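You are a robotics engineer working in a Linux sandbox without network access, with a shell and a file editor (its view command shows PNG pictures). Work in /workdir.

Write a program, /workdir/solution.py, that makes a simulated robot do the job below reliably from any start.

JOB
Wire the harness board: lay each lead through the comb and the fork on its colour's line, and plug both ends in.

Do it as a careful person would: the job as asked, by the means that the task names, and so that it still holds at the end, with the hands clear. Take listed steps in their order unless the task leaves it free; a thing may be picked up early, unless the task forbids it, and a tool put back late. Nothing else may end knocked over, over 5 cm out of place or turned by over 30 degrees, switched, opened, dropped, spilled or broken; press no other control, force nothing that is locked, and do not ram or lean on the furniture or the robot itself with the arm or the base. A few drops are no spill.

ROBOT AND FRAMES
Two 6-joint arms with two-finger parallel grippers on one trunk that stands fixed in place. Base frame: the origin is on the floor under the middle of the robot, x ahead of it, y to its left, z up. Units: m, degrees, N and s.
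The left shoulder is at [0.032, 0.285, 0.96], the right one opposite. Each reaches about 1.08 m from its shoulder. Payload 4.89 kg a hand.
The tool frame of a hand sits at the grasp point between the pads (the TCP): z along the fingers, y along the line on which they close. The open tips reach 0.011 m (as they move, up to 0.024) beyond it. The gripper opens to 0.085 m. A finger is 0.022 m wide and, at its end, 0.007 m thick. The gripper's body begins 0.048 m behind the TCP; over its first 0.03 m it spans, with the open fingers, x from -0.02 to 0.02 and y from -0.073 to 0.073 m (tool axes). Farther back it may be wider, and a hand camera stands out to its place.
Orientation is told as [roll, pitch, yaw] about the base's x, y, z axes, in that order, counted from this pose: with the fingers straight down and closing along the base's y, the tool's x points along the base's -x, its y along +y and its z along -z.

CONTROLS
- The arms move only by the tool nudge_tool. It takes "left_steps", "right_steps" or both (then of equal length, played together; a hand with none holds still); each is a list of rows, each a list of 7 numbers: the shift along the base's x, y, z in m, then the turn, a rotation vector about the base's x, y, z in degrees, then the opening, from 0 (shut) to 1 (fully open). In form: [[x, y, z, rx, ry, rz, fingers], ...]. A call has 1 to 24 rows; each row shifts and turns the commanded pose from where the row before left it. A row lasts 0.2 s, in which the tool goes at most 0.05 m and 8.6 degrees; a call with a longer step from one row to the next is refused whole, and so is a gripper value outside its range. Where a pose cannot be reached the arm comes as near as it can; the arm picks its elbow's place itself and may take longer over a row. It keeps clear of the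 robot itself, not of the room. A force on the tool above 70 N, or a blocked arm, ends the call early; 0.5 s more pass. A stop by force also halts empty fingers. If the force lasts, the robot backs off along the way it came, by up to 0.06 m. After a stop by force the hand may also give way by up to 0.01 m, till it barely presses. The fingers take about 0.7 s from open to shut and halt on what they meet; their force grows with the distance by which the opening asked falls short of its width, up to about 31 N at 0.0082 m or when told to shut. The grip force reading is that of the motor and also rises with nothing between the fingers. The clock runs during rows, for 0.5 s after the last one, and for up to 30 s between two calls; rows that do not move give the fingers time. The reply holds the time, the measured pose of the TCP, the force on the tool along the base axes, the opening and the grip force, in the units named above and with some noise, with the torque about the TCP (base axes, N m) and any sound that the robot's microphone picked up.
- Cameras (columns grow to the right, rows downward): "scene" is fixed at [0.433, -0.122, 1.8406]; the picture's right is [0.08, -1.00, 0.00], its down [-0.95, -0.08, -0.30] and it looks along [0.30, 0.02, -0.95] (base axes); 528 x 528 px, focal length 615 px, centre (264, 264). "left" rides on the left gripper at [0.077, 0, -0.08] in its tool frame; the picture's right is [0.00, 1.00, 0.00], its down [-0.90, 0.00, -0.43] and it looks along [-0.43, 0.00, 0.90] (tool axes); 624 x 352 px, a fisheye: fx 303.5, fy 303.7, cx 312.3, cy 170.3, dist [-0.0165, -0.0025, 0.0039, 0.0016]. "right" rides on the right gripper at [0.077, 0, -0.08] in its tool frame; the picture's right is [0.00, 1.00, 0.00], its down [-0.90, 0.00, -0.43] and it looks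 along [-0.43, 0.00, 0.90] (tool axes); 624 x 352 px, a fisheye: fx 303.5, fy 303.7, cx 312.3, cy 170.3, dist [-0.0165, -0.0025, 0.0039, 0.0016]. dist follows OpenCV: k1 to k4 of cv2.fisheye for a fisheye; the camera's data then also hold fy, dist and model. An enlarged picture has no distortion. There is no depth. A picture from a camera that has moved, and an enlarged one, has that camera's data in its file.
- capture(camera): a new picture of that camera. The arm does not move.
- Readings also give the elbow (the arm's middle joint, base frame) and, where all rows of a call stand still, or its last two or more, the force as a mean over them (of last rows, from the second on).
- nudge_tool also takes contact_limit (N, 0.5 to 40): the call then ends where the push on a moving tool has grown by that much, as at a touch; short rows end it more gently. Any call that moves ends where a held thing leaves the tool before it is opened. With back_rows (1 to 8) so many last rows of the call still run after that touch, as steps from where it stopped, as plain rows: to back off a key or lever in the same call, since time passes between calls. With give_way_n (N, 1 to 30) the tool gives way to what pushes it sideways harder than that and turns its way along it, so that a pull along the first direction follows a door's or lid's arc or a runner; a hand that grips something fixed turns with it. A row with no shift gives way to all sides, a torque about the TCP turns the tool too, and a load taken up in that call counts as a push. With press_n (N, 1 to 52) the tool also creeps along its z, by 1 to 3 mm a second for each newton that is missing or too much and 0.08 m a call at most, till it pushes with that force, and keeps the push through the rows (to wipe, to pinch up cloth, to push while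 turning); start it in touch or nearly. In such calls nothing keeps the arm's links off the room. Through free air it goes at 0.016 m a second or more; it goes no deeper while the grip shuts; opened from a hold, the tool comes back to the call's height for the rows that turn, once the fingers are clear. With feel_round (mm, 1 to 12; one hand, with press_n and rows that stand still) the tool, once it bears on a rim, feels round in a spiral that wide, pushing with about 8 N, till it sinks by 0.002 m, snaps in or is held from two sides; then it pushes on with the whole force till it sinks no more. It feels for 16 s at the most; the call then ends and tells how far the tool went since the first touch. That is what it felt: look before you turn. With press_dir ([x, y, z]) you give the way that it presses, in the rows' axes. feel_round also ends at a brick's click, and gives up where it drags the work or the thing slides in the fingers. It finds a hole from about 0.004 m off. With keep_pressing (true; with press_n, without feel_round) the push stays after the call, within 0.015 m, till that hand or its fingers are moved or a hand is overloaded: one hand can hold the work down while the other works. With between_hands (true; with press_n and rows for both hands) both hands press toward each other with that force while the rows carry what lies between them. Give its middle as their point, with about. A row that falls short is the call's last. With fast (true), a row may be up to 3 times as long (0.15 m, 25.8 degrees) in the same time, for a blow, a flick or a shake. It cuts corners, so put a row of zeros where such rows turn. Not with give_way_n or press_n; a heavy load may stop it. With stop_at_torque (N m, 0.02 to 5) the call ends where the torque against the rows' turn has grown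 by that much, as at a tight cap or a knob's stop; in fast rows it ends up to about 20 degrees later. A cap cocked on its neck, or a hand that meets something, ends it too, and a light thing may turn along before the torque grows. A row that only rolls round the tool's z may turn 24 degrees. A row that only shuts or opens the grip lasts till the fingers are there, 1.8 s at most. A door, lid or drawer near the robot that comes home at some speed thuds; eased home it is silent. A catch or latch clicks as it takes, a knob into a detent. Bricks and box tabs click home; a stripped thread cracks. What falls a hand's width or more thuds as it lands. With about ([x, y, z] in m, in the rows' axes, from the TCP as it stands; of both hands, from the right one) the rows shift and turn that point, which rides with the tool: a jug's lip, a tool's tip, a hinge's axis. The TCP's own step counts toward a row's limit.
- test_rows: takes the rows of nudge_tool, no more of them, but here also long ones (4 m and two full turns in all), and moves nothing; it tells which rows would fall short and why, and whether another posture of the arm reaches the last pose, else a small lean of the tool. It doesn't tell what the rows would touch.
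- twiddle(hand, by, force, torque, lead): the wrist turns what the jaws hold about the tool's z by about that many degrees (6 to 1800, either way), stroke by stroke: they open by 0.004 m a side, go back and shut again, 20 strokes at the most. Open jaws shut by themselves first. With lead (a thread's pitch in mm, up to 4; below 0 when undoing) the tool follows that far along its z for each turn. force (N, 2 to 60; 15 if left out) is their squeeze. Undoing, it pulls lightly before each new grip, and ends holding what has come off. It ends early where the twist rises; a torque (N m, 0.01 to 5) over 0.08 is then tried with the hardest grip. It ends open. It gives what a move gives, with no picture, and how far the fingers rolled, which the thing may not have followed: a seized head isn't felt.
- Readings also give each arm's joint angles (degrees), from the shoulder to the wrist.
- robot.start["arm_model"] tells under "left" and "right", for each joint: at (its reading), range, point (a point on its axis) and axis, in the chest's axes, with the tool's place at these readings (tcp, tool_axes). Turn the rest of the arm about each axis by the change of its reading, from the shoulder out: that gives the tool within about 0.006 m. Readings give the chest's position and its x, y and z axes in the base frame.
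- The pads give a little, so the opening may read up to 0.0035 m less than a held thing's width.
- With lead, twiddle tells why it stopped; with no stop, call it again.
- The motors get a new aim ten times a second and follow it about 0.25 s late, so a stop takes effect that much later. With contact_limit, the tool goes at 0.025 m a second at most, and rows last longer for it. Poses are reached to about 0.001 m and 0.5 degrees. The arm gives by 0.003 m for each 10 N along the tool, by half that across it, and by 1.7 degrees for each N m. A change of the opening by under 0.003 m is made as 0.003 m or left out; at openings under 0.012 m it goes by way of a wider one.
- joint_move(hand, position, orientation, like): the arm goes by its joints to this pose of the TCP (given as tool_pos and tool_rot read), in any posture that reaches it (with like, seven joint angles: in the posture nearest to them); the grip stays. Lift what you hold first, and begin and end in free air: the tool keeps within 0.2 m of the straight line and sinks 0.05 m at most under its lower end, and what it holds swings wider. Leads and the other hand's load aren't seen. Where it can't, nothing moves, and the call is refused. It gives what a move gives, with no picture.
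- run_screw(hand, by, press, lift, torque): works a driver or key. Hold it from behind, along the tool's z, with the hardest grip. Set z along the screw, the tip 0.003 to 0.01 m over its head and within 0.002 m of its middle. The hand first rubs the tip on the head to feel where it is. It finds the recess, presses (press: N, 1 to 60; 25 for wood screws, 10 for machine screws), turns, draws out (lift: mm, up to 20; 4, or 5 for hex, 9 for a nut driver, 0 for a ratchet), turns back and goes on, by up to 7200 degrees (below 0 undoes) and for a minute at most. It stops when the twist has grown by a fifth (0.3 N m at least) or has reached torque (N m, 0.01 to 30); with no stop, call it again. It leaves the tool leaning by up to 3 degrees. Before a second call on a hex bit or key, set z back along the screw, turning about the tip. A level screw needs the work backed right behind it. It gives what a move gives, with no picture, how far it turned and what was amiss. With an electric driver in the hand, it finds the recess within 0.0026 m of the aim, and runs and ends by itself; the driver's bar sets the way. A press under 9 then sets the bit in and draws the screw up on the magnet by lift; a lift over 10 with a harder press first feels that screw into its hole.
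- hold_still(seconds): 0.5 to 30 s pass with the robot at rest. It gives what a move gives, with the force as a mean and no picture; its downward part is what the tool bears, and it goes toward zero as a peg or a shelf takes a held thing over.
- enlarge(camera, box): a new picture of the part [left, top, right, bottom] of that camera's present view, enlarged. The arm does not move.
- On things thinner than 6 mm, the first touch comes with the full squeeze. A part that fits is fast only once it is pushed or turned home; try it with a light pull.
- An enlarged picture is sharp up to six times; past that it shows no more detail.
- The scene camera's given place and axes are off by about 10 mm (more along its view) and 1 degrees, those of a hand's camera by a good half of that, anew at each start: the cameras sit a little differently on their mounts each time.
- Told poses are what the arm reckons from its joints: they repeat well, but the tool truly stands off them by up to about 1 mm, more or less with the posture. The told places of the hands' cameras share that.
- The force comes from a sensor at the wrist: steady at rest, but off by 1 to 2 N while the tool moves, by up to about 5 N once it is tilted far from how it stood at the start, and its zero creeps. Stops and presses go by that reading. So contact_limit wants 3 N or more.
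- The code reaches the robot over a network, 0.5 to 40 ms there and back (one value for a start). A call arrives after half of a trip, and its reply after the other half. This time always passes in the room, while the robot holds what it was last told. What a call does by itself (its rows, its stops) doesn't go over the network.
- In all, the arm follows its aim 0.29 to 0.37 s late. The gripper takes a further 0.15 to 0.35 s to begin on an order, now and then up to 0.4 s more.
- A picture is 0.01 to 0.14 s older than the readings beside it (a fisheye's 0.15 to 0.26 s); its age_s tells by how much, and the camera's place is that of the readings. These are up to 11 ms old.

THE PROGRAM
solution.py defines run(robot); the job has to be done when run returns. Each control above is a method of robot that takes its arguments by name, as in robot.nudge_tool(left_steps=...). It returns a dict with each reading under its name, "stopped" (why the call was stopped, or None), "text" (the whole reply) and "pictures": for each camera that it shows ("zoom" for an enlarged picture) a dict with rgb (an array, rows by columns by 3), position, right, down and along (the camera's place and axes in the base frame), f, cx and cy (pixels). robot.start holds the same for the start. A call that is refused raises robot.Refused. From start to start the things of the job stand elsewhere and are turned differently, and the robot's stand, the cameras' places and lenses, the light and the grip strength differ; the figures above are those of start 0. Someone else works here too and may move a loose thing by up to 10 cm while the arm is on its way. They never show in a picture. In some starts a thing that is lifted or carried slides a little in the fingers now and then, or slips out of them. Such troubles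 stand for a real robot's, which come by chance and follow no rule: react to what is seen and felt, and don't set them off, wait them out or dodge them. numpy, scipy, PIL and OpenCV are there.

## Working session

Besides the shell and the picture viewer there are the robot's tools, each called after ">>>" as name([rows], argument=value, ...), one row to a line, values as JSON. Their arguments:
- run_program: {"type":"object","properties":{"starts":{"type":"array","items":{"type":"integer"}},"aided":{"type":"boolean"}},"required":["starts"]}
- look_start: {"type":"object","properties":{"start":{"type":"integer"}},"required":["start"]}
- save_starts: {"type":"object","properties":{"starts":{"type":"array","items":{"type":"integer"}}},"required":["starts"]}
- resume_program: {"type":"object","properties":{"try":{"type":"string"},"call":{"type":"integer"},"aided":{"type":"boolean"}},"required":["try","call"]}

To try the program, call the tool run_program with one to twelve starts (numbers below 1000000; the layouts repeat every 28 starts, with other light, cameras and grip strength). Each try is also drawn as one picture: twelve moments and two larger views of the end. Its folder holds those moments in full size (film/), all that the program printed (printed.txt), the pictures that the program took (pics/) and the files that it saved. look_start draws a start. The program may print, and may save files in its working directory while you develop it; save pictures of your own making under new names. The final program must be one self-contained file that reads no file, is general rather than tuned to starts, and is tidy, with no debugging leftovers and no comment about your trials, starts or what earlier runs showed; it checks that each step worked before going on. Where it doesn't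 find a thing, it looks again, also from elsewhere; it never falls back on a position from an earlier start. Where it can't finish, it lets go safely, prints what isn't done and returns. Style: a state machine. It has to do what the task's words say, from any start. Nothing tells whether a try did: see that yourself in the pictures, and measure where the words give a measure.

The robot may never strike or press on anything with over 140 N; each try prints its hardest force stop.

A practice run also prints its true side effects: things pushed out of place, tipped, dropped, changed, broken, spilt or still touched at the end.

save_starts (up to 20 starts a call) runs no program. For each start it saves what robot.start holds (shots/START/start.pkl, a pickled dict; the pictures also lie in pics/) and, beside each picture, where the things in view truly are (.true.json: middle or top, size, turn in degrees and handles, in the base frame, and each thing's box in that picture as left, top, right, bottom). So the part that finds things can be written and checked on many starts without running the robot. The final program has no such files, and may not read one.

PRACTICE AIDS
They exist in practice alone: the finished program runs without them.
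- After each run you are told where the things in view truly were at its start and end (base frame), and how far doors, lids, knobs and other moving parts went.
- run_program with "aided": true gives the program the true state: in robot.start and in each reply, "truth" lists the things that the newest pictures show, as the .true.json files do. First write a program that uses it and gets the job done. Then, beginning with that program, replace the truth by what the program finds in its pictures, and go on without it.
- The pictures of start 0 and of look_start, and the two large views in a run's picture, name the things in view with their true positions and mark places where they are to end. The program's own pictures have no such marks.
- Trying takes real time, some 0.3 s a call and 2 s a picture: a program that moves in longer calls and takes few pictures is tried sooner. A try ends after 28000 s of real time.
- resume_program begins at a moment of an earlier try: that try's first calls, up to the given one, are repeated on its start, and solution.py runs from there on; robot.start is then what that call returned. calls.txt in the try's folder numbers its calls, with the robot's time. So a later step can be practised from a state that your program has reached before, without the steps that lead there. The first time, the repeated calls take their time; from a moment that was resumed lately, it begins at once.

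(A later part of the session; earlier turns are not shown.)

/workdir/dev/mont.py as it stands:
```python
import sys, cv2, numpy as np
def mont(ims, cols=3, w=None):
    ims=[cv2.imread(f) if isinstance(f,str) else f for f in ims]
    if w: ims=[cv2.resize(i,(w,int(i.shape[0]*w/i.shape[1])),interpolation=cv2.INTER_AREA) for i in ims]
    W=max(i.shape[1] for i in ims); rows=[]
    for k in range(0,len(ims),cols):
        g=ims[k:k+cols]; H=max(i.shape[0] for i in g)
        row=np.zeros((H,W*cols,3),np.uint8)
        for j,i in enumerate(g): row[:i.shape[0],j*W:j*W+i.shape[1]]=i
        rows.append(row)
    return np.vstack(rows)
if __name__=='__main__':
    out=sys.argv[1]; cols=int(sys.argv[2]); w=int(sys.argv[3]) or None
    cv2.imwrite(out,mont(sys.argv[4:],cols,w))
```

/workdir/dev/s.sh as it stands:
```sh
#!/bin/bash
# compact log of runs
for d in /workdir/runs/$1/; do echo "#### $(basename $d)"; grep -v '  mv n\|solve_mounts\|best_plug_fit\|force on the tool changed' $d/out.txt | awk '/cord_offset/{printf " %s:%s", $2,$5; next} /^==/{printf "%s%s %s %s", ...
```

```bash
cd /workdir && cat src/b_vision.py
```

```text
# --------------------------------------------------------------------------
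# Pictures
# --------------------------------------------------------------------------

def told_camera(picture):
    axes = np.column_stack([picture["right"], picture["down"], picture["along"]])
    return Pose(picture["position"], Rotation.from_matrix(axes).as_matrix())


def project(picture, local):
    """Pixels of points given in the camera's own axes (pinhole or fisheye)."""
    x, y, z = np.moveaxis(local, -1, 0)
    if picture.get("model") == "fisheye":
        radius = np.maximum(np.hypot(x, y), 1e-9)
        angle = np.arctan2(radius, z)
        gain = angle * np.polyval([*picture["dist"][::-1], 1.0], angle ** 2) / radius
    else:
        gain = 1.0 / np.maximum(z, 1e-3)
    return np.stack([picture["f"] * x * gain + picture["cx"],
                     picture.get("fy", picture["f"]) * y * gain + picture["cy"]], axis=-1) - 0.5


def sight_line(picture, pixel):
    """The direction, in the camera's own axes, that a pixel looks along."""
    offset = (np.asarray(pixel) + 0.5 - (picture["cx"], picture["cy"])) / picture["f"]
    if picture.get("model") == "fisheye":
        return np.r_[unit(offset) * math.sin(length(offset)), math.cos(length(offset))]
    return np.r_[offset, 1.0]


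def sample(image, pixels):
    return cv2.remap(image, pixels[..., 0].astype(np.float32), pixels[..., 1].astype(np.float32),
                     cv2.INTER_LINEAR, borderMode=cv2.BORDER_REPLICATE)


def colour_channels(rgb):
    """How red, blue, yellow, green, white and dark each pixel is."""
    r, g, b = np.moveaxis(rgb.astype(np.float32), -1, 0)
    return np.stack([r - np.maximum(g, b), b - np.maximum(r, g), np.minimum(r, g) - b,
                     g - np.maximum(r, b), rgb.min(axis=-1), 255 - (r + g + b) / 3])


def colour_masks(rgb):
    """For each of the four colours, the pixels that plainly have it."""
    chroma = colour_channels(rgb)[:4]
    return (chroma > 0.27 * rgb.max(axis=-1) + 6) & (chroma >= chroma.max(axis=0))


def disc(radius):
    size = 2 * max(1, round(radius)) + 1
    return cv2.getStructuringElement(cv2.MORPH_ELLIPSE, (size, size))


def morph(mask, operation, radius):
    return cv2.morphologyEx(mask.astype(np.uint8), operation, disc(radius)) > 0


class View:
    """A picture with its camera's pose, and the corners of its hand's fingers, in the board frame."""

    def __init__(self, picture, camera, fingers=None):
        self.picture, self.camera, self.fingers = picture, camera, fingers
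        self.rgb = np.ascontiguousarray(picture["rgb"])
        self.channels = colour_channels(self.rgb)
        self.masks = colour_masks(self.rgb)

    def pixels(self, points, camera=None):
        return project(self.picture, (camera or self.camera).inv()(points))

    def shows(self, pixels, margin=2):
        rows, columns = self.rgb.shape[:2]
        return np.all((pixels > margin) & (pixels < np.array([columns, rows]) - 1 - margin), axis=-1)

    def scale(self, points):
        """Pixels per metre at these points."""
        return self.picture["f"] / np.linalg.norm(points - self.camera.p, axis=-1)

    def hidden(self):
        """The pixels that the blocks on the board and the camera's own fingers cover."""
        hidden = np.zeros(self.rgb.shape[:2], np.uint8)
        for corners in [box_corners(low - 1.5 * MM, high + 1.5 * MM) for low, high in BLOCKS] + (self.fingers or []):
            if self.camera.inv()(corners)[:, 2].min() > 0.01:
                cv2.fillConvexPoly(hidden, cv2.convexHull(np.round(self.pixels(corners)).astype(np.int32)), 255)
        return hidden

    def on_plane(self, pixel, z):
        """The point at height z that a pixel looks at."""
        ray = self.camera.R @ sight_line(self.picture, pixel)
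        return self.camera.p + ray * (z - self.camera.p[2]) / ray[2]

    def blobs(self, channel, radius):
        """Middles and areas of the patches of a colour that hold a disc of this radius."""
        mask = morph(morph(self.masks[channel], cv2.MORPH_CLOSE, radius * 0.8), cv2.MORPH_OPEN, radius)
        _, _, stats, middles = cv2.connectedComponentsWithStats(mask.astype(np.uint8))
        return list(zip(middles[1:], stats[1:, cv2.CC_STAT_AREA]))

    def profiles(self, channel, pixels, normals, offsets):
        return sample(self.channels[channel], pixels[:, None] + offsets[None, :, None] * normals[:, None])


def stripe_offsets(profiles, offsets, contrast):
    """Middle of the single stripe in each profile, and whether there is one."""
    base = np.maximum(profiles[:, 0], profiles[:, -1])[:, None]
    rise = profiles.max(axis=1, keepdims=True) - base
    weight = np.clip(profiles - base - 0.4 * rise, 0, None)
    single = (np.diff((weight > 0).astype(int), axis=1) == 1).sum(axis=1) == 1
    return weight @ offsets / np.maximum(weight.sum(axis=1), 1e-6), single & (rise[:, 0] > contrast)


def edge_offsets(profiles, offsets, contrast):
    """Where a colour ends for the last time in each profile, and whether it does."""
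    profiles = np.maximum(profiles, 0)
    count, size = profiles.shape
    rows = np.arange(count)
    near = max(2, round(3.0 / (offsets[1] - offsets[0])))
    inside = profiles > np.maximum(0.3 * profiles.max(axis=1, keepdims=True), 0.6 * contrast)
    last = size - 1 - np.argmax(inside[:, ::-1], axis=1)
    window = np.clip(last[:, None] + np.arange(-near, near + 1), 0, size - 1)
    fall = np.clip(-np.diff(profiles[rows[:, None], window], axis=1), 0, None)
    weight = np.clip(fall - 0.3 * fall.max(axis=1, keepdims=True), 0, None)
    middles = (offsets[window[:, 1:]] + offsets[window[:, :-1]]) / 2
    found = inside.any(axis=1) & (last < size - 2) & (fall.sum(axis=1) > 0.6 * contrast)
    return (weight * middles).sum(axis=1) / np.maximum(weight.sum(axis=1), 1e-6), found


def match_marks(view, reach):
    """The board's marks as found within reach of where the view expects them."""
    matches = []
    for marks in MARKS:
        if marks.channel >= WHITE and reach > 2.5 * MM:
            continue
        pixels = view.pixels(marks.points)
        keep = view.shows(pixels, 6) & (unit(view.camera.p - marks.points) @ marks.facing > 0.4)
        if not keep.any():
            continue
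        points, pixels = marks.points[keep], pixels[keep]
        tangents = unit(view.pixels(points + MM * marks.tangents[keep]) - pixels)
        normals = np.column_stack([-tangents[:, 1], tangents[:, 0]])
        half = (reach + (marks.width or 0) * 0.8) * view.scale(points).mean() + 2
        offsets = np.arange(-half, half, 0.5)
        profiles = view.profiles(marks.channel, pixels, normals, offsets)
        if marks.width:
            shift, found = stripe_offsets(profiles, offsets, 25 if marks.channel < WHITE else 12)
        else:
            shift, found = edge_offsets(profiles, offsets, 40)
        matches.append(np.c_[points, pixels + normals * shift[:, None], normals][found])
    return np.concatenate(matches) if matches else np.zeros((0, 7))


def align_view(view, reaches, sigma):
    """Moves the view's camera until the board's marks fit; gives the number that do."""
    start, x, good = view.camera, np.zeros(6), 0
    for reach in reaches:
        found = match_marks(view, reach)
        if len(found) < 12:
            view.camera = start
            return 0
        points, pixels, normals = found[:, :3], found[:, 3:5], found[:, 5:]

        def residuals(six):
            return ((view.pixels(points, start @ Pose.of(six)) - pixels) * normals).sum(axis=1)

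        x = robust_fit(residuals, x, sigma, max(0.4, 0.2 * reach * view.scale(points).mean()))
        view.camera = start @ Pose.of(x)
        good = int((np.abs(residuals(x)) < 0.7).sum())
    return good


def block_blobs(view, distance):
    """For each colour, the pixels that may be the middle of its label or holder."""
    scale = view.picture["f"] / distance
    return [[middle for middle, area in view.blobs(line.channel, 7 * MM * scale)
             if (15 * MM * scale) ** 2 < area < (65 * MM * scale) ** 2] for line in LINES]


def pair_blocks(view, blobs, within):
    """Pairs the labels and holders with the nearest blobs of their colour."""
    pairs = []
    for line, middles in zip(LINES, blobs):
        for point in (line.label, line.holder):
            misses = [length(middle - view.pixels(point)) / view.scale(point) for middle in middles]
            if misses and min(misses) < within:
                pairs.append((point, middles[int(np.argmin(misses))]))
    return pairs


def align_to_blocks(view, pairs, sigma):
    start = view.camera
    points, pixels = map(np.array, zip(*pairs))
    x = np.zeros(6)
    for scale in (20 * MM, 4 * MM):
        x = robust_fit(lambda six: (view.pixels(points, start @ Pose.of(six)) - pixels).ravel(),
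                       x, sigma, scale * view.scale(points).mean())
    view.camera = start @ Pose.of(x)


def acquire(view, distance):
    """Aligns a view whose camera pose is only roughly known; gives the number of marks that fit."""
    pairs = pair_blocks(view, block_blobs(view, distance), 70 * MM)
    if len(pairs) < 3:
        return 0
    sigma = spread(0.03, 1.5)
    align_to_blocks(view, pairs, sigma)
    return align_view(view, mm(7, 5, 3, 2, 1.2, 0.8), sigma)


def board_guesses(picture, distance):
    """Poses of the level board (base frame) that fit the coloured blocks in a picture, the likeliest first.

    The wiring chart shows the same pattern smaller, which makes it seem to lie far below any bench.
    """
    told = told_camera(picture)
    view = View(picture, told)
    blobs = block_blobs(view, distance)
    guesses = []
    for line in LINES:
        model = line.label - line.holder
        for label, holder in itertools.permutations(blobs[line.channel], 2):
            view.camera = told
            a, b = (view.on_plane(pixel, told.p[2] - 1.0) for pixel in (label, holder))
            R = turn((bearing(a - b) - bearing(model)) * EZ)
            rough = Pose(told.p + (a - told.p) * length(model[:2]) / length(a - b) - R @ line.label, R)
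            view.camera = rough.inv() @ told
            pairs = pair_blocks(view, blobs, 25 * MM) if BENCH_HEIGHTS[0] < rough.p[2] < BENCH_HEIGHTS[1] else []
            if len(pairs) < 6:
                continue
            points, pixels = map(np.array, zip(*pairs))

            def residuals(six):
                return (view.pixels(Pose.of(six)(points)) - pixels).ravel()

            x = robust_fit(residuals, np.zeros(6), spread(0.05, (0.001, 0.001, 5)), 2.0)
            guesses.append((np.sum(1 / (1 + (residuals(x) / 3) ** 2)), rough @ Pose.of(x)))
    return [board for _, board in sorted(guesses, key=lambda guess: -guess[0])]


def solve_mounts(board, shots):
    """The board's pose and each hand camera's error on its mount.

    A shot is (hand, told camera pose in the base frame, true one in the board frame).
    """
    hands = sorted({hand for hand, _, _ in shots})

    def unpack(x):
        return (board @ Pose.of(np.r_[x[:3], 0, 0, x[3]]),
                {hand: Pose.of(x[4 + 6 * i:10 + 6 * i]) for i, hand in enumerate(hands)})

    def residuals(x):
        moved, mounts = unpack(x)
        return np.concatenate([((moved @ true).inv() @ told @ mounts[hand]).six() / spread(0.4 * MM, 0.08)
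                               for hand, told, true in shots])

    sigma = np.r_[0.03, 0.03, 0.03, 2.0, np.tile(spread((0.008, 0.008, 0.016), 0.7), len(hands))]
    x = np.zeros(len(sigma))
    fit = least_squares(lambda u: np.r_[residuals(u * sigma), u], x)
    return (*unpack(fit.x * sigma), float(np.abs(residuals(fit.x * sigma)).max()))


# --------------------------------------------------------------------------
# Plugs
# --------------------------------------------------------------------------

def ring(y, radius):
    angles = np.radians(np.arange(0, 360, 20))
    return np.column_stack([radius * np.cos(angles), np.full(len(angles), y), radius * np.sin(angles)])


NOSE_CORNERS = box_corners(mm(-6, 13, -4), mm(6, 22.5, 4))
BOOT_CORNERS = np.vstack([ring(y * MM, radius * MM) for y, radius in ((-13, 4.45), (-17, 4.15), (-23, 3.0))])
CORD_STUB = np.vstack([ring(y * MM, 2.15 * MM) for y in (-23, -40)])


def silhouette(view, plug, corners):
    """Points on a convex part's silhouette (plug frame) and their outward normals in the picture."""
    pixels = view.pixels(plug(corners))
    hull = ConvexHull(pixels).vertices
    spacing = max(2.5, 0.4 * MM * view.scale(plug.p))
    points, normals = [], []
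    for i, j in zip(hull, np.roll(hull, -1)):
        edge = pixels[j] - pixels[i]
        count = max(1, round(length(edge) / spacing))
        points.append(corners[i] + np.outer((np.arange(count) + 0.5) / count, corners[j] - corners[i]))
        normals.append(np.tile(unit(np.array([edge[1], -edge[0]])), (count, 1)))
    return np.vstack(points), np.vstack(normals)


def depth_inside(view, plug, corners, points):
    """How far (m) the points appear inside a convex part's silhouette."""
    planes = ConvexHull(view.pixels(plug(corners))).equations
    return -(view.pixels(plug(points)) @ planes[:, :2].T + planes[:, 2]).max(axis=1) / view.scale(plug.p)


def colour_outline(view, plug, tool):
    """Where the plug's colour ends in this view; the flanks that a tool's pads shade are left out."""
    points, normals = silhouette(view, plug, BODY_CORNERS)
    keep = np.ones(len(points), bool)
    if tool is not None:
        x, _, z = (tool.inv() @ plug)(points).T
        keep &= (np.abs(points[:, 0]) < 7.7 * MM) | (np.abs(x) > FINGER_WIDTH / 2 + MM) | (z > FINGERTIP - MM)
    toward_nose = unit(plug.inv()(view.camera.p))[1]
    parts = []
    if abs(toward_nose) > 0.15:
        near = NOSE_CORNERS if toward_nose > 0 else BOOT_CORNERS
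        keep &= depth_inside(view, plug, near, points) < -0.8 * MM
        edge, outward = silhouette(view, plug, near)
        over_body = depth_inside(view, plug, BODY_CORNERS, edge) > 0.8 * MM
        parts.append((edge[over_body], -outward[over_body]))
    if toward_nose < -0.15:
        edge, outward = silhouette(view, plug, CORD_STUB)
        over_boot = (edge[:, 1] > -23.1 * MM) & (np.abs(edge[:, 0]) < 1.5 * MM)
        parts.append((edge[over_boot], outward[over_boot]))
    points, normals = map(np.vstack, zip((points[keep], normals[keep]), *parts))
    shown = view.shows(view.pixels(plug(points)), 4)
    return points[shown], normals[shown]


def fit_plug(view, channel, start, sigma, reaches, tool=None):
    """The plug's pose fitted to the outline of its colour, and the share of the outline that fits."""
    x, share = np.zeros(6), 0.0
    scale = view.scale(start.p)
    for reach in reaches:
        plug = start @ Pose.of(x)
        points, normals = colour_outline(view, plug, tool)
        if len(points) < 12:
            return start, 0.0
        pixels = view.pixels(plug(points))
        offsets = np.arange(-reach * scale - 3, reach * scale + 3, 0.5)
        shift, found = edge_offsets(view.profiles(channel, pixels, normals, offsets), offsets, 18)
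        if found.sum() < 12:
            return start, 0.0
        edge = pixels + normals * shift[:, None]

        def residuals(six):
            return ((view.pixels((start @ Pose.of(six))(points)) - edge) * normals).sum(axis=1)[found]

        x = robust_fit(residuals, x, sigma, max(1.0, 0.25 * reach * scale))
        share = float((np.abs(residuals(x)) < max(1.0, 0.3 * MM * scale)).sum() / len(points))
    return start @ Pose.of(x), share


def best_plug_fit(view, channel, starts, sigma, tool=None):
    """The best of the fits from several starts; it stops at one that fits well."""
    best = (starts[0], 0.0)
    for start in starts:
        best = max(best, fit_plug(view, channel, start, sigma, mm(3, 2, 1, 0.5, 0.35), tool), key=lambda fit: fit[1])
        if best[1] > 0.88:
            break
    return best


# --------------------------------------------------------------------------
# The bench seen from above
# --------------------------------------------------------------------------

def ground_z(points):
    """Height of the board or the table under these points."""
    return np.where(np.all(np.abs(points[..., :2]) < BOARD_HALF, axis=-1), 0.0, TABLE_Z)


class Plan:
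    """Views redrawn as seen from above, at a height over the board and the table."""

    def __init__(self, views, low, high, height, cell=MM):
        self.low, self.cell = np.array(low[:2]), cell
        x, y = np.meshgrid(np.arange(low[0], high[0], cell), np.arange(low[1], high[1], cell), indexing="ij")
        self.points = np.dstack([x, y, np.zeros_like(x)])
        self.points[..., 2] = ground_z(self.points) + height
        self.seen = np.zeros(x.shape, bool)
        self.rgb = np.zeros(x.shape + (3,), np.uint8)
        for view in views:
            pixels = view.pixels(self.points)
            new = view.shows(pixels) & (sample(view.hidden(), pixels) == 0) & ~self.seen
            self.rgb[new] = sample(view.rgb, pixels)[new]
            self.seen |= new
        self.masks = colour_masks(self.rgb)
        self.light = self.rgb.max(axis=-1).astype(np.float32)

    def cells(self, points):
        """Column and row of these points."""
        return (np.asarray(points)[..., 1::-1] - self.low[::-1]) / self.cell

    def at(self, image, points):
        return sample(np.asarray(image, np.float32), self.cells(points))

    def plugs(self, channel):
        """(score, pose) of every patch of this colour with a dark nose and boot, best first."""
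        solid = morph(self.masks[channel], cv2.MORPH_OPEN, 5 * MM / self.cell)
        count, labels = cv2.connectedComponents(solid.astype(np.uint8))
        headings = np.arange(0, 360, 3)
        ahead = np.array([turn(heading * EZ)[:, 0] for heading in headings])[:, None]
        aside = np.cross(ahead, EZ)
        colourless = self.seen & ~self.masks.any(axis=0)
        coloured = self.masks[channel].astype(np.float32)
        found = []
        for label in range(1, count):
            patch = self.points[labels == label]
            if not 150 < len(patch) * (self.cell / MM) ** 2 < 1300:
                continue
            middle = patch.mean(axis=0)

            def mean(image, ys, xs):
                x, y = np.array(list(itertools.product(xs, ys))).T[..., None] * MM
                return self.at(image, middle + x * aside + y * ahead).mean(axis=1)

            around = max(np.percentile(mean(self.light, [36, 42], [0]), 60), 40.0)
            dark = np.clip(1.7 - 2 * self.light / around, 0, 1) * colourless + 0.3 * ~self.seen
            nose, boot = mean(dark, [16, 18, 20], [-3, 0, 3]), mean(dark, [-16, -18, -20], [-1, 1])
            score = (nose + boot + np.minimum(nose, boot) + mean(coloured, [-26, -28, -30], [-1, 0, 1])
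                     - mean(coloured, [18, 22, 26], [-1, 0, 1]))
            best = int(np.argmax(ndimage.gaussian_filter1d(score, 1.5, mode="wrap")))
            if score[best] > 1.2:
                found.append((float(score[best]), flat_plug(middle, headings[best])))
        return sorted(found, key=lambda entry: -entry[0])

    def trace(self, channel, a, b):
        """The way from a to b that keeps best to this colour, as points."""
        stride = 2
        cost = np.select([self.masks[channel], ~self.seen, self.masks.any(axis=0)], [1.0, 2.5, 5.0], 10.0)
        cost, points = cost[::stride, ::stride], self.points[::stride, ::stride].reshape(-1, 3)
        index = np.arange(cost.size).reshape(cost.shape)
        inner = index[1:-1, 1:-1].ravel()
        steps = [(inner + row * cost.shape[1] + column, math.hypot(row, column))
                 for row, column in ((0, 1), (1, -1), (1, 0), (1, 1))]
        weights = np.concatenate([(cost.flat[inner] + cost.flat[outer]) * span for outer, span in steps])
        graph = sparse.csr_matrix((weights, (np.tile(inner, 4), np.concatenate([outer for outer, _ in steps]))),
                                  shape=(cost.size, cost.size))
        first, last = (inner[np.argmin(np.linalg.norm(level(points[inner] - end), axis=1))] for end in (a, b))
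        before = dijkstra(graph, directed=False, indices=first, return_predecessors=True)[1]
        way = [last]
        while way[-1] != first:
            way.append(before[way[-1]])
        return points[way]


def locate_plug(view, channel, guess):
    """The pose of the plug near the guess, however it lies, or None."""
    plan = Plan([view], guess.p - 0.06, guess.p + 0.06, BODY_HALF[2], 0.5 * MM)
    patches = sorted((pose for _, pose in plan.plugs(channel)), key=lambda pose: length(pose.p - guess.p))
    starts = [rough @ Pose(mm(0, 0, rise), turn([pitch, roll, 0])) for rough in patches[:1] + [guess]
              for pitch, roll, rise in ((0, 0, 0), (0, 90, 2), (0, 25, 3), (0, -25, 3), (15, 0, 4), (-15, 0, 4))]
    plug, share = best_plug_fit(view, channel, starts, spread(mm(5, 5, 2), (6, 8, 10)))
    if plug.R[2, 2] < 0:
        plug = plug @ Pose(R=turn(180 * EY))
    return plug if share > 0.65 else None


def shows_seated(views, line, end):
    """Whether the views show this socket's plug, with its dark boot where it is when pushed home."""
    seat = line.seat(end)
    body = seat(np.array(list(itertools.product(mm(-4, 0, 4), mm(-9, -6, -3), BODY_HALF[2:]))))
    boot = seat(np.array([mm(0, y, 3.5) for y in (-18, -19, -20)]))
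    view = min(views, key=lambda view: np.abs(view.pixels(seat.p) / view.rgb.shape[1::-1] - 0.5).max())
    if not view.shows(view.pixels(boot)).all():
        return True
    on_body, on_boot = (sample(view.channels[line.channel], view.pixels(points)[None]).mean() for points in (body, boot))
    coloured = sample(view.masks[line.channel].astype(np.float32), view.pixels(body)[None]).mean()
    return coloured > 0.5 and on_boot < 0.4 * on_body


def sticks_in(view, line, end):
    """Whether a close view shows a plug with its nose in this socket."""
    seat = line.seat(end)
    starts = [seat @ Pose(-out * EY) for out in mm(0, 4, 8)]
    plug, share = best_plug_fit(view, line.channel, starts, spread(mm(1, 3, 1), 4))
    aside, ahead, over = seat.inv()(plug.p)
    return share > 0.5 and math.hypot(aside, over) < 4 * MM and ahead > -10 * MM


def cord_offset(view, channel, gate, height):
    """How far along x from the gate's middle the cord seems to pass at this height, or None.

    The printed line has the cord's colour but is too thin to hold the disc.
    """
    plan = Plan([view], gate - mm(60, 10, 0), gate + mm(60, 10, 0), height, 0.2 * MM)
    radius = 1.5 * MM * (1 - height / view.camera.p[2])
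    cord = morph(morph(plan.masks[channel], cv2.MORPH_CLOSE, 3), cv2.MORPH_OPEN, radius / plan.cell)
    labels, count = ndimage.label(cord[:, cord.shape[1] // 2])
    offsets = [plan.points[labels == label, 0, 0].mean() - gate[0] for label in range(1, count + 1)]
    return min(offsets, key=abs, default=None)


def lies_in(a, b, channel, gate):
    """Whether two views from places side by side show the cord low between the gate's pins."""
    height, baseline = CORD_RADIUS, a.camera.p[0] - b.camera.p[0]
    for _ in range(2):
        offsets = [cord_offset(view, channel, gate, height) for view in (a, b)]
        if None in offsets or abs(baseline) < 70 * MM:
            return False
        share = baseline / (baseline - offsets[0] + offsets[1])
        cord = a.camera.p + share * (gate + (offsets[0], 0.0, height) - a.camera.p)
        height = np.clip(cord[2], 0.0, PIN_HEIGHT)
    return abs(cord[0] - gate[0]) < SLOT_PITCH / 2 and abs(cord[2]) < PIN_HEIGHT / 2
```

```bash
cd /workdir && cat runs/033_start5/out.txt | cut -c1-200; cat dev/lib.py; python3 -c "
import cv2,glob,numpy as np
fs=sorted(glob.glob('runs/033_start5/snap_*'))
ims=[cv2.imread(f) for f in fs]
for f,i in zip(fs,ims): cv2.putText(i,f[-16:],(5,20),0,0.6,(0,0,255),2)
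while len(ims)%3: ims.append(np.zeros_like(ims[0]))
cv2.imwrite('view/a.png',np.vstack([np.hstack(ims[i:i+3]) for i in range(0,len(ims),3)]))
"
```

```text
== n263 t0 look blue
       mv n264 r [ 137.9 -316.6   79.5] err [-0.4 -0.1 -0.5] F [0.1 0.1 0. ] gap 26.0
     best_plug_fit n265 [ 137.4 -316.1   -5.2   -0.7    1.1 -158.7] share 0.90
== n265 t361 unsnag blue
       mv n266 r [ 126.7 -114.5  139.1] err [0.8 0.  0.5] F [-1.2 -0.1 -0.9] gap 85.2
       mv n268 r [ 126.2 -114.3   99.3] err [0.3 0.2 0.7] F [-1.6  0.3 -0.5] gap 85.2
       mv n270 r [ 166.9 -116.6   40.6] err [ 1.   0.7 -0.7] F [-1.4  0.4 -0.9] gap 85.2
       mv n272 r [ 166.6 -105.7   41.6] err [-0.1 -0.3  0.3] F [-1.1 -0.4 -0.4] gap 85.2
       mv n274 r [162.  -98.6  41.8] err [ 0.2 -0.3  0.5] F [-1.5 -1.1  0.1] gap 85.2
       mv n276 r [156.4 -91.1  40.5] err [-0.5 -0.  -0.8] F [-1.4 -1.7  0.1] gap 85.2
       mv n278 r [152.6 -83.7  42.1] err [0.5 0.1 0.8] F [-1.2 -2.6  0.1] gap 85.2
       mv n280 r [147.3 -76.4  40.7] err [-0.1  0.  -0.6] F [-1.2 -2.1  0.4] gap 85.2
       mv n282 r [144.8 -87.3  40.2] err [-0.5  0.9 -0.5] F [-1.4  0.1 -1. ] gap 85.2
       mv n284 r [105.9 -82.3  98.3] err [ 0.1 -0.8  0.2] F [-1.4  0.  -1.3] gap 85.2
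       mv n286 r [105.7 -81.4 138.7] err [-0.1  0.1  0.6] F [-1.4 -0.1 -1.4] gap 85.2
== n287 t380 survey blue
ABORT
import glob
for _f in sorted(glob.glob('/workdir/src/*.py')): exec(compile(open(_f).read(),_f,'exec'))
import sys, pickle, json
sys.path.insert(0,'/workdir/dev')
from mont import mont
np.set_printoptions(precision=2,suppress=True,linewidth=200)
```

View /workdir/view/a.png

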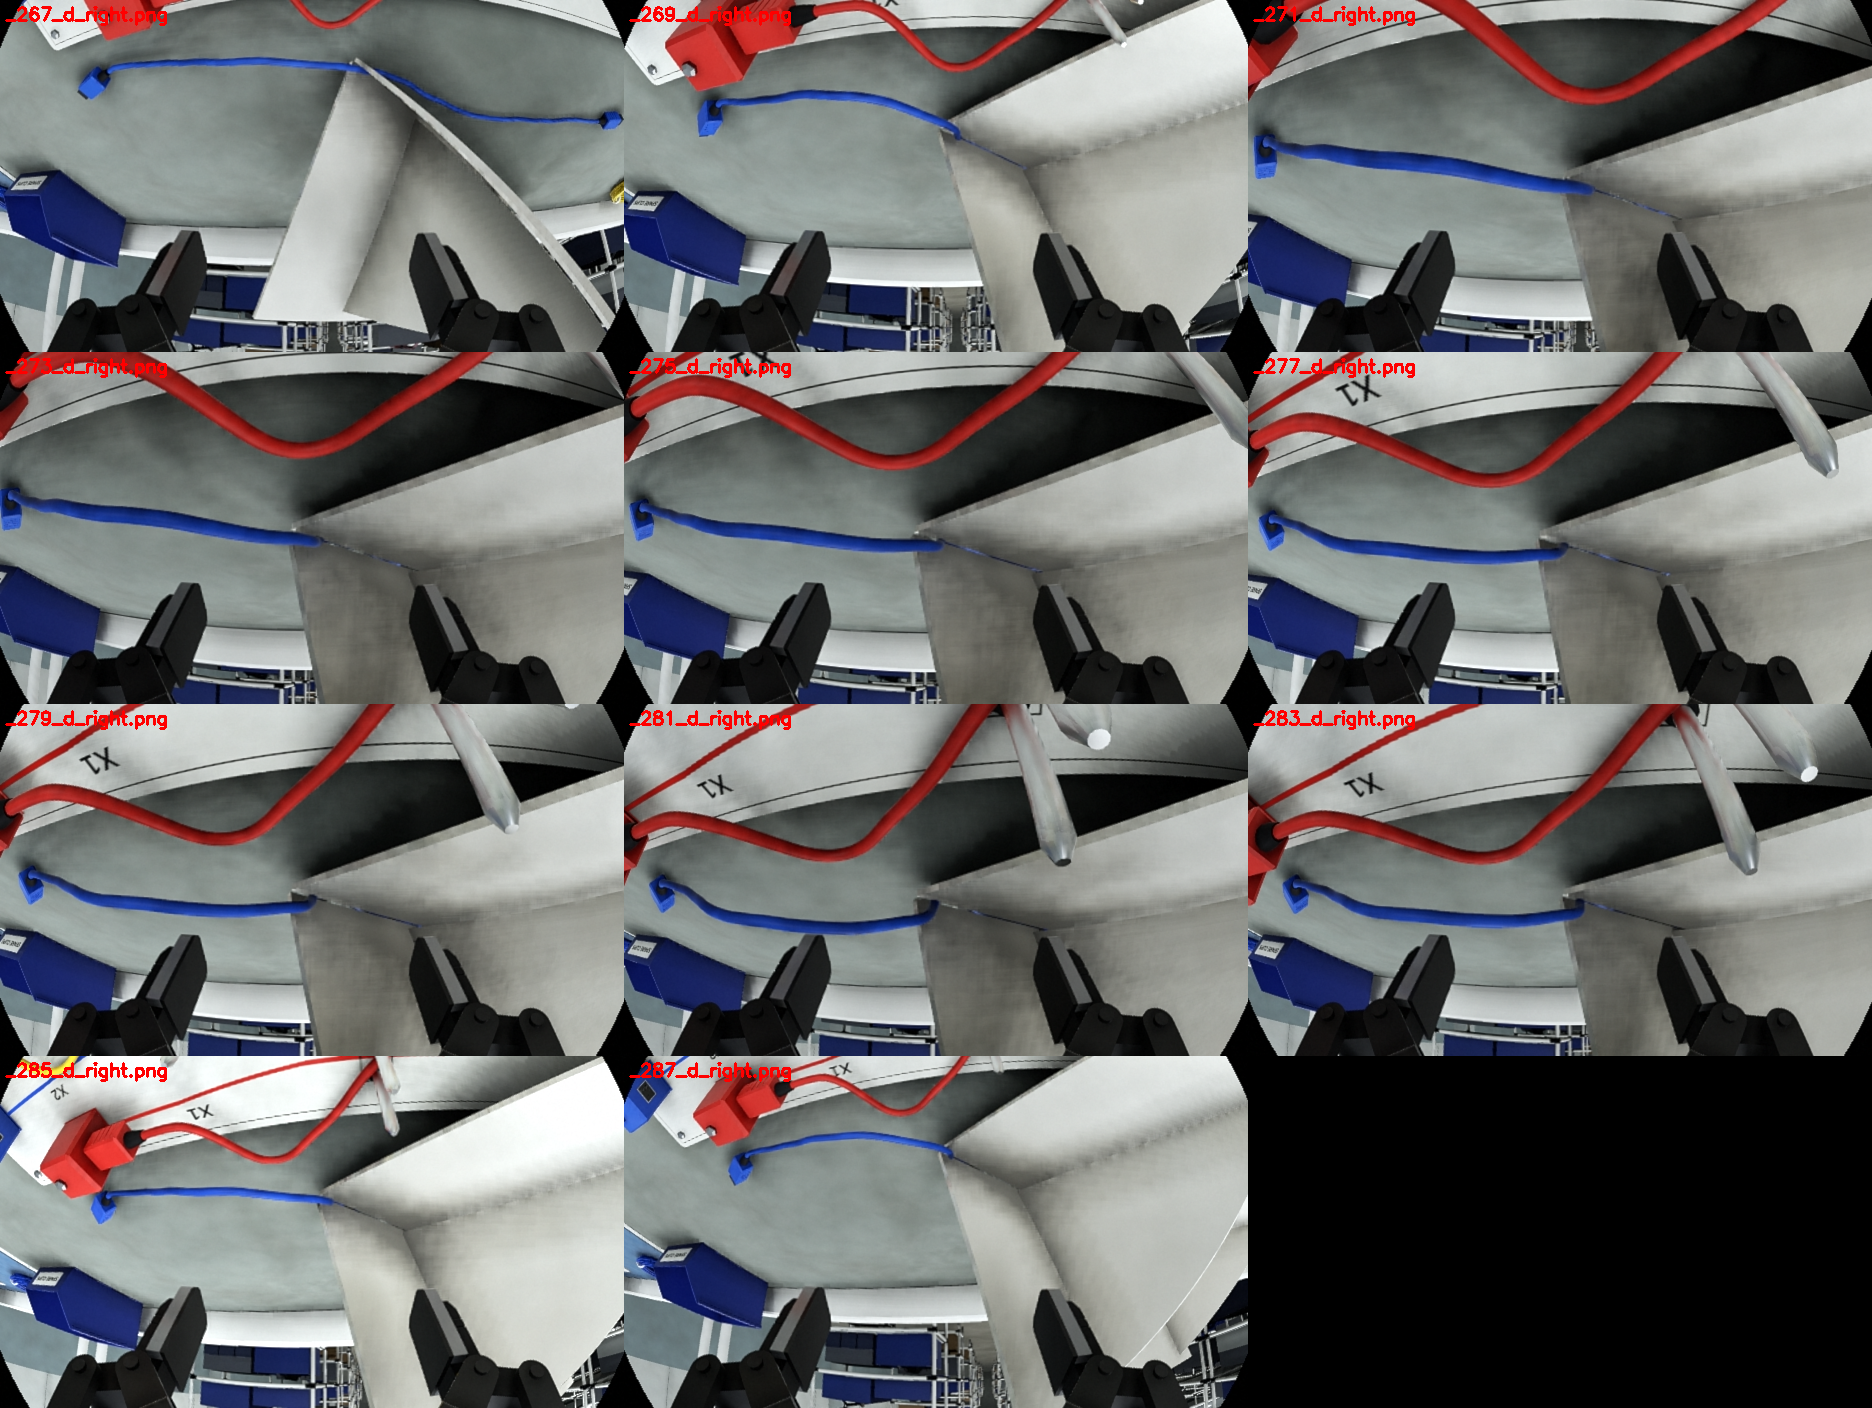

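```bash
cd /workdir && bash dev/s.sh 032_start3 | cut -c1-260 | head -70; bash dev/s.sh 032_start5 | cut -c1-260 | head -70; cat dev/b.py
```

```text
#### 032_start3
 | n0 t0 find_board | n2 t3 calibrate
n14 t16 survey | n24 t20 look green | n27 t26 relocate | n34 t39 look green | n37 t42 grasp | n41 t49 carry | n45 t57 plug_junction | n52 t66 lay_comb n55:-2.6 n57:-2.6 | n57 t72 lay_fork n59:2.9 n61:-3.0 n63:1.3 | n63 t77 lay_slack n67:2.6 n69:-0.4 n67:2.3 n6
n76 t97 survey | n86 t100 look yellow | n89 t106 relocate | n96 t119 look yellow
n98 t122 survey | n108 t127 look yellow | n111 t132 grasp | n115 t139 carry | n119 t148 plug_junction | n126 t157 lay_comb n129:-0.4 n131:-0.4 | n131 t162 lay_fork n133:-3.3 n135:-0.7 | n135 t166 lay_slack n139:3.8 n141:3.9 n139:3.8 n141:3.9 n139:-1.4 n141:-1.
n148 t186 survey | n158 t190 look red | n160 t196 unsnag
n167 t208 survey | n177 t212 look red
!! red: the lead has been moved
 | n179 t217 recover
n182 t220 survey | n192 t224 look blue | n197 t232 relocate | n204 t245 look blue | n207 t248 relocate
!! blue: something is in the fingers' way
 | n209 t253 recover
n215 t259 survey | n225 t263 look red
!! red: the lead has been moved
 | n227 t268 recover
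n230 t271 survey | n240 t275 look blue | n243 t280 relocate
!! blue: something is in the fingers' way
 | n245 t287 recover
n251 t292 survey | n261 t296 look red
!! red: the lead has been moved
 | n263 t301 recover
n266 t304 survey | n276 t308 look red
!! red: the lead has been moved
 | n278 t314 recover
n281 t316 survey | n291 t320 look red
!! red: the lead has been moved
 | n293 t326 recover
n296 t328 survey | n306 t332 look red
!! red: the lead has been moved
 | n308 t338 recover
ABORT

#### 032_start5
 | n0 t0 find_board | n2 t2 calibrate
n14 t16 survey | n24 t20 look green | n27 t26 grasp | n31 t33 carry | n35 t42 plug_junction | n42 t52 lay_comb n45:-4.1 n47:-0.1 n49:-2.6 | n49 t58 lay_fork n51:3.3 n53:-3.8 n55:0.3 | n55 t64 lay_slack n59:2.6 n61:-0.2 n59:2.5 n61:3.4 n59:3.1 n61:3.2 n59:3.2 n
n68 t85 survey | n78 t88 look yellow | n81 t94 grasp | n85 t101 carry | n89 t110 plug_junction | n96 t120 lay_comb n99:-0.8 n101:0.0 | n101 t125 lay_fork n103:-3.2 n105:-1.8 | n105 t130 lay_slack n109:2.8 n111:3.2 n109:3.0 n111:3.0 n109:-3.5 n111:-3.8 n109:-3.
n118 t151 survey | n128 t154 look red | n131 t160 grasp | n135 t168 carry | n139 t176 plug_junction | n146 t186 lay_comb n149:13.6 n151:1.7 n153:1.8 | n153 t193 lay_fork n155:-7.1 n157:1.3 n159:-4.2 | n159 t199 lay_slack n163:2.2 n165:1.8 n163:2.0 n165:2.0 n16
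n172 t220 survey | n182 t224 look blue | n184 t229 unsnag
n191 t243 survey | n201 t247 look blue | n203 t252 unsnag
n208 t273 survey | n218 t276 look blue | n220 t282 unsnag | n220 t282 draw_out
     n247 stopped in row 4 (right hand): the held thing left the tool; the commanded pose is now the | None

!! blue: the cord has not come out of the chart's foot
 | n252 t348 recover
n252 t348 survey | n263 t355 look blue | n265 t360 unsnag
n269 t374 survey | n292 t402 restore_chart
!! board: the chart is out of reach
 | n292 t402 recover
n292 t402 survey | n315 t427 restore_chart
!! board: the chart is out of reach
 | n315 t427 recover
n315 t427 survey | n338 t453 restore_chart
!! board: the chart is out of reach
 | n338 t453 recover
n338 t453 survey | n361 t478 restore_chart
!! board: the chart is out of reach
 | n361 t478 recover
n361 t478 survey | n384 t504 restore_chart
!! board: the chart is out of reach
 | n384 t504 recover
n384 t504 survey | n407 t529 restore_chart
!! board: the chart is out of reach
 | n407 t529 recover
n407 t529 survey | n430 t555 restore_chart
!! board: the chart is out of reach
 | n430 t555 recover
ABORT

"""b.py RUNDIR COLS WIDTH n n n (n = survey call number) -> plans"""
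import sys; sys.path.insert(0,'/workdir/dev')
from lib import *
d='/workdir/runs/'+sys.argv[1]; ims=[]
for n in map(int,sys.argv[4:]):
    vs=[]
    for k in range(n+2,n+11):
        try: name,(pic,cam,f),tools=pickle.load(open(f'{d}/log/v{k:03d}.pkl','rb'))
        except Exception: break
        vs.append(View(pic,Pose.of(cam),f))
    plan=Plan(vs,mm(-200,-520),mm(330,520),.007)
    for v in vs: v.hidden=lambda v=v: np.zeros(v.rgb.shape[:2],np.uint8)
    plan=Plan(vs,mm(-200,-520),mm(330,520),.007)
    im=plan.rgb[::-1,::-1,::-1].copy(); cv2.putText(im,str(n),(4,40),0,1.4,(255,0,255),3); ims.append(im)
cv2.imwrite('/workdir/view/a.png',mont(ims,int(sys.argv[2]),int(sys.argv[3]) or None))
```

```bash
cd /workdir && python3 dev/b.py 032_start3 2 900 14 76 148 167 && cp view/a.png view/b.png && python3 dev/b.py 032_start5 2 900 14 172 208 252
```

```text
(no output)
```

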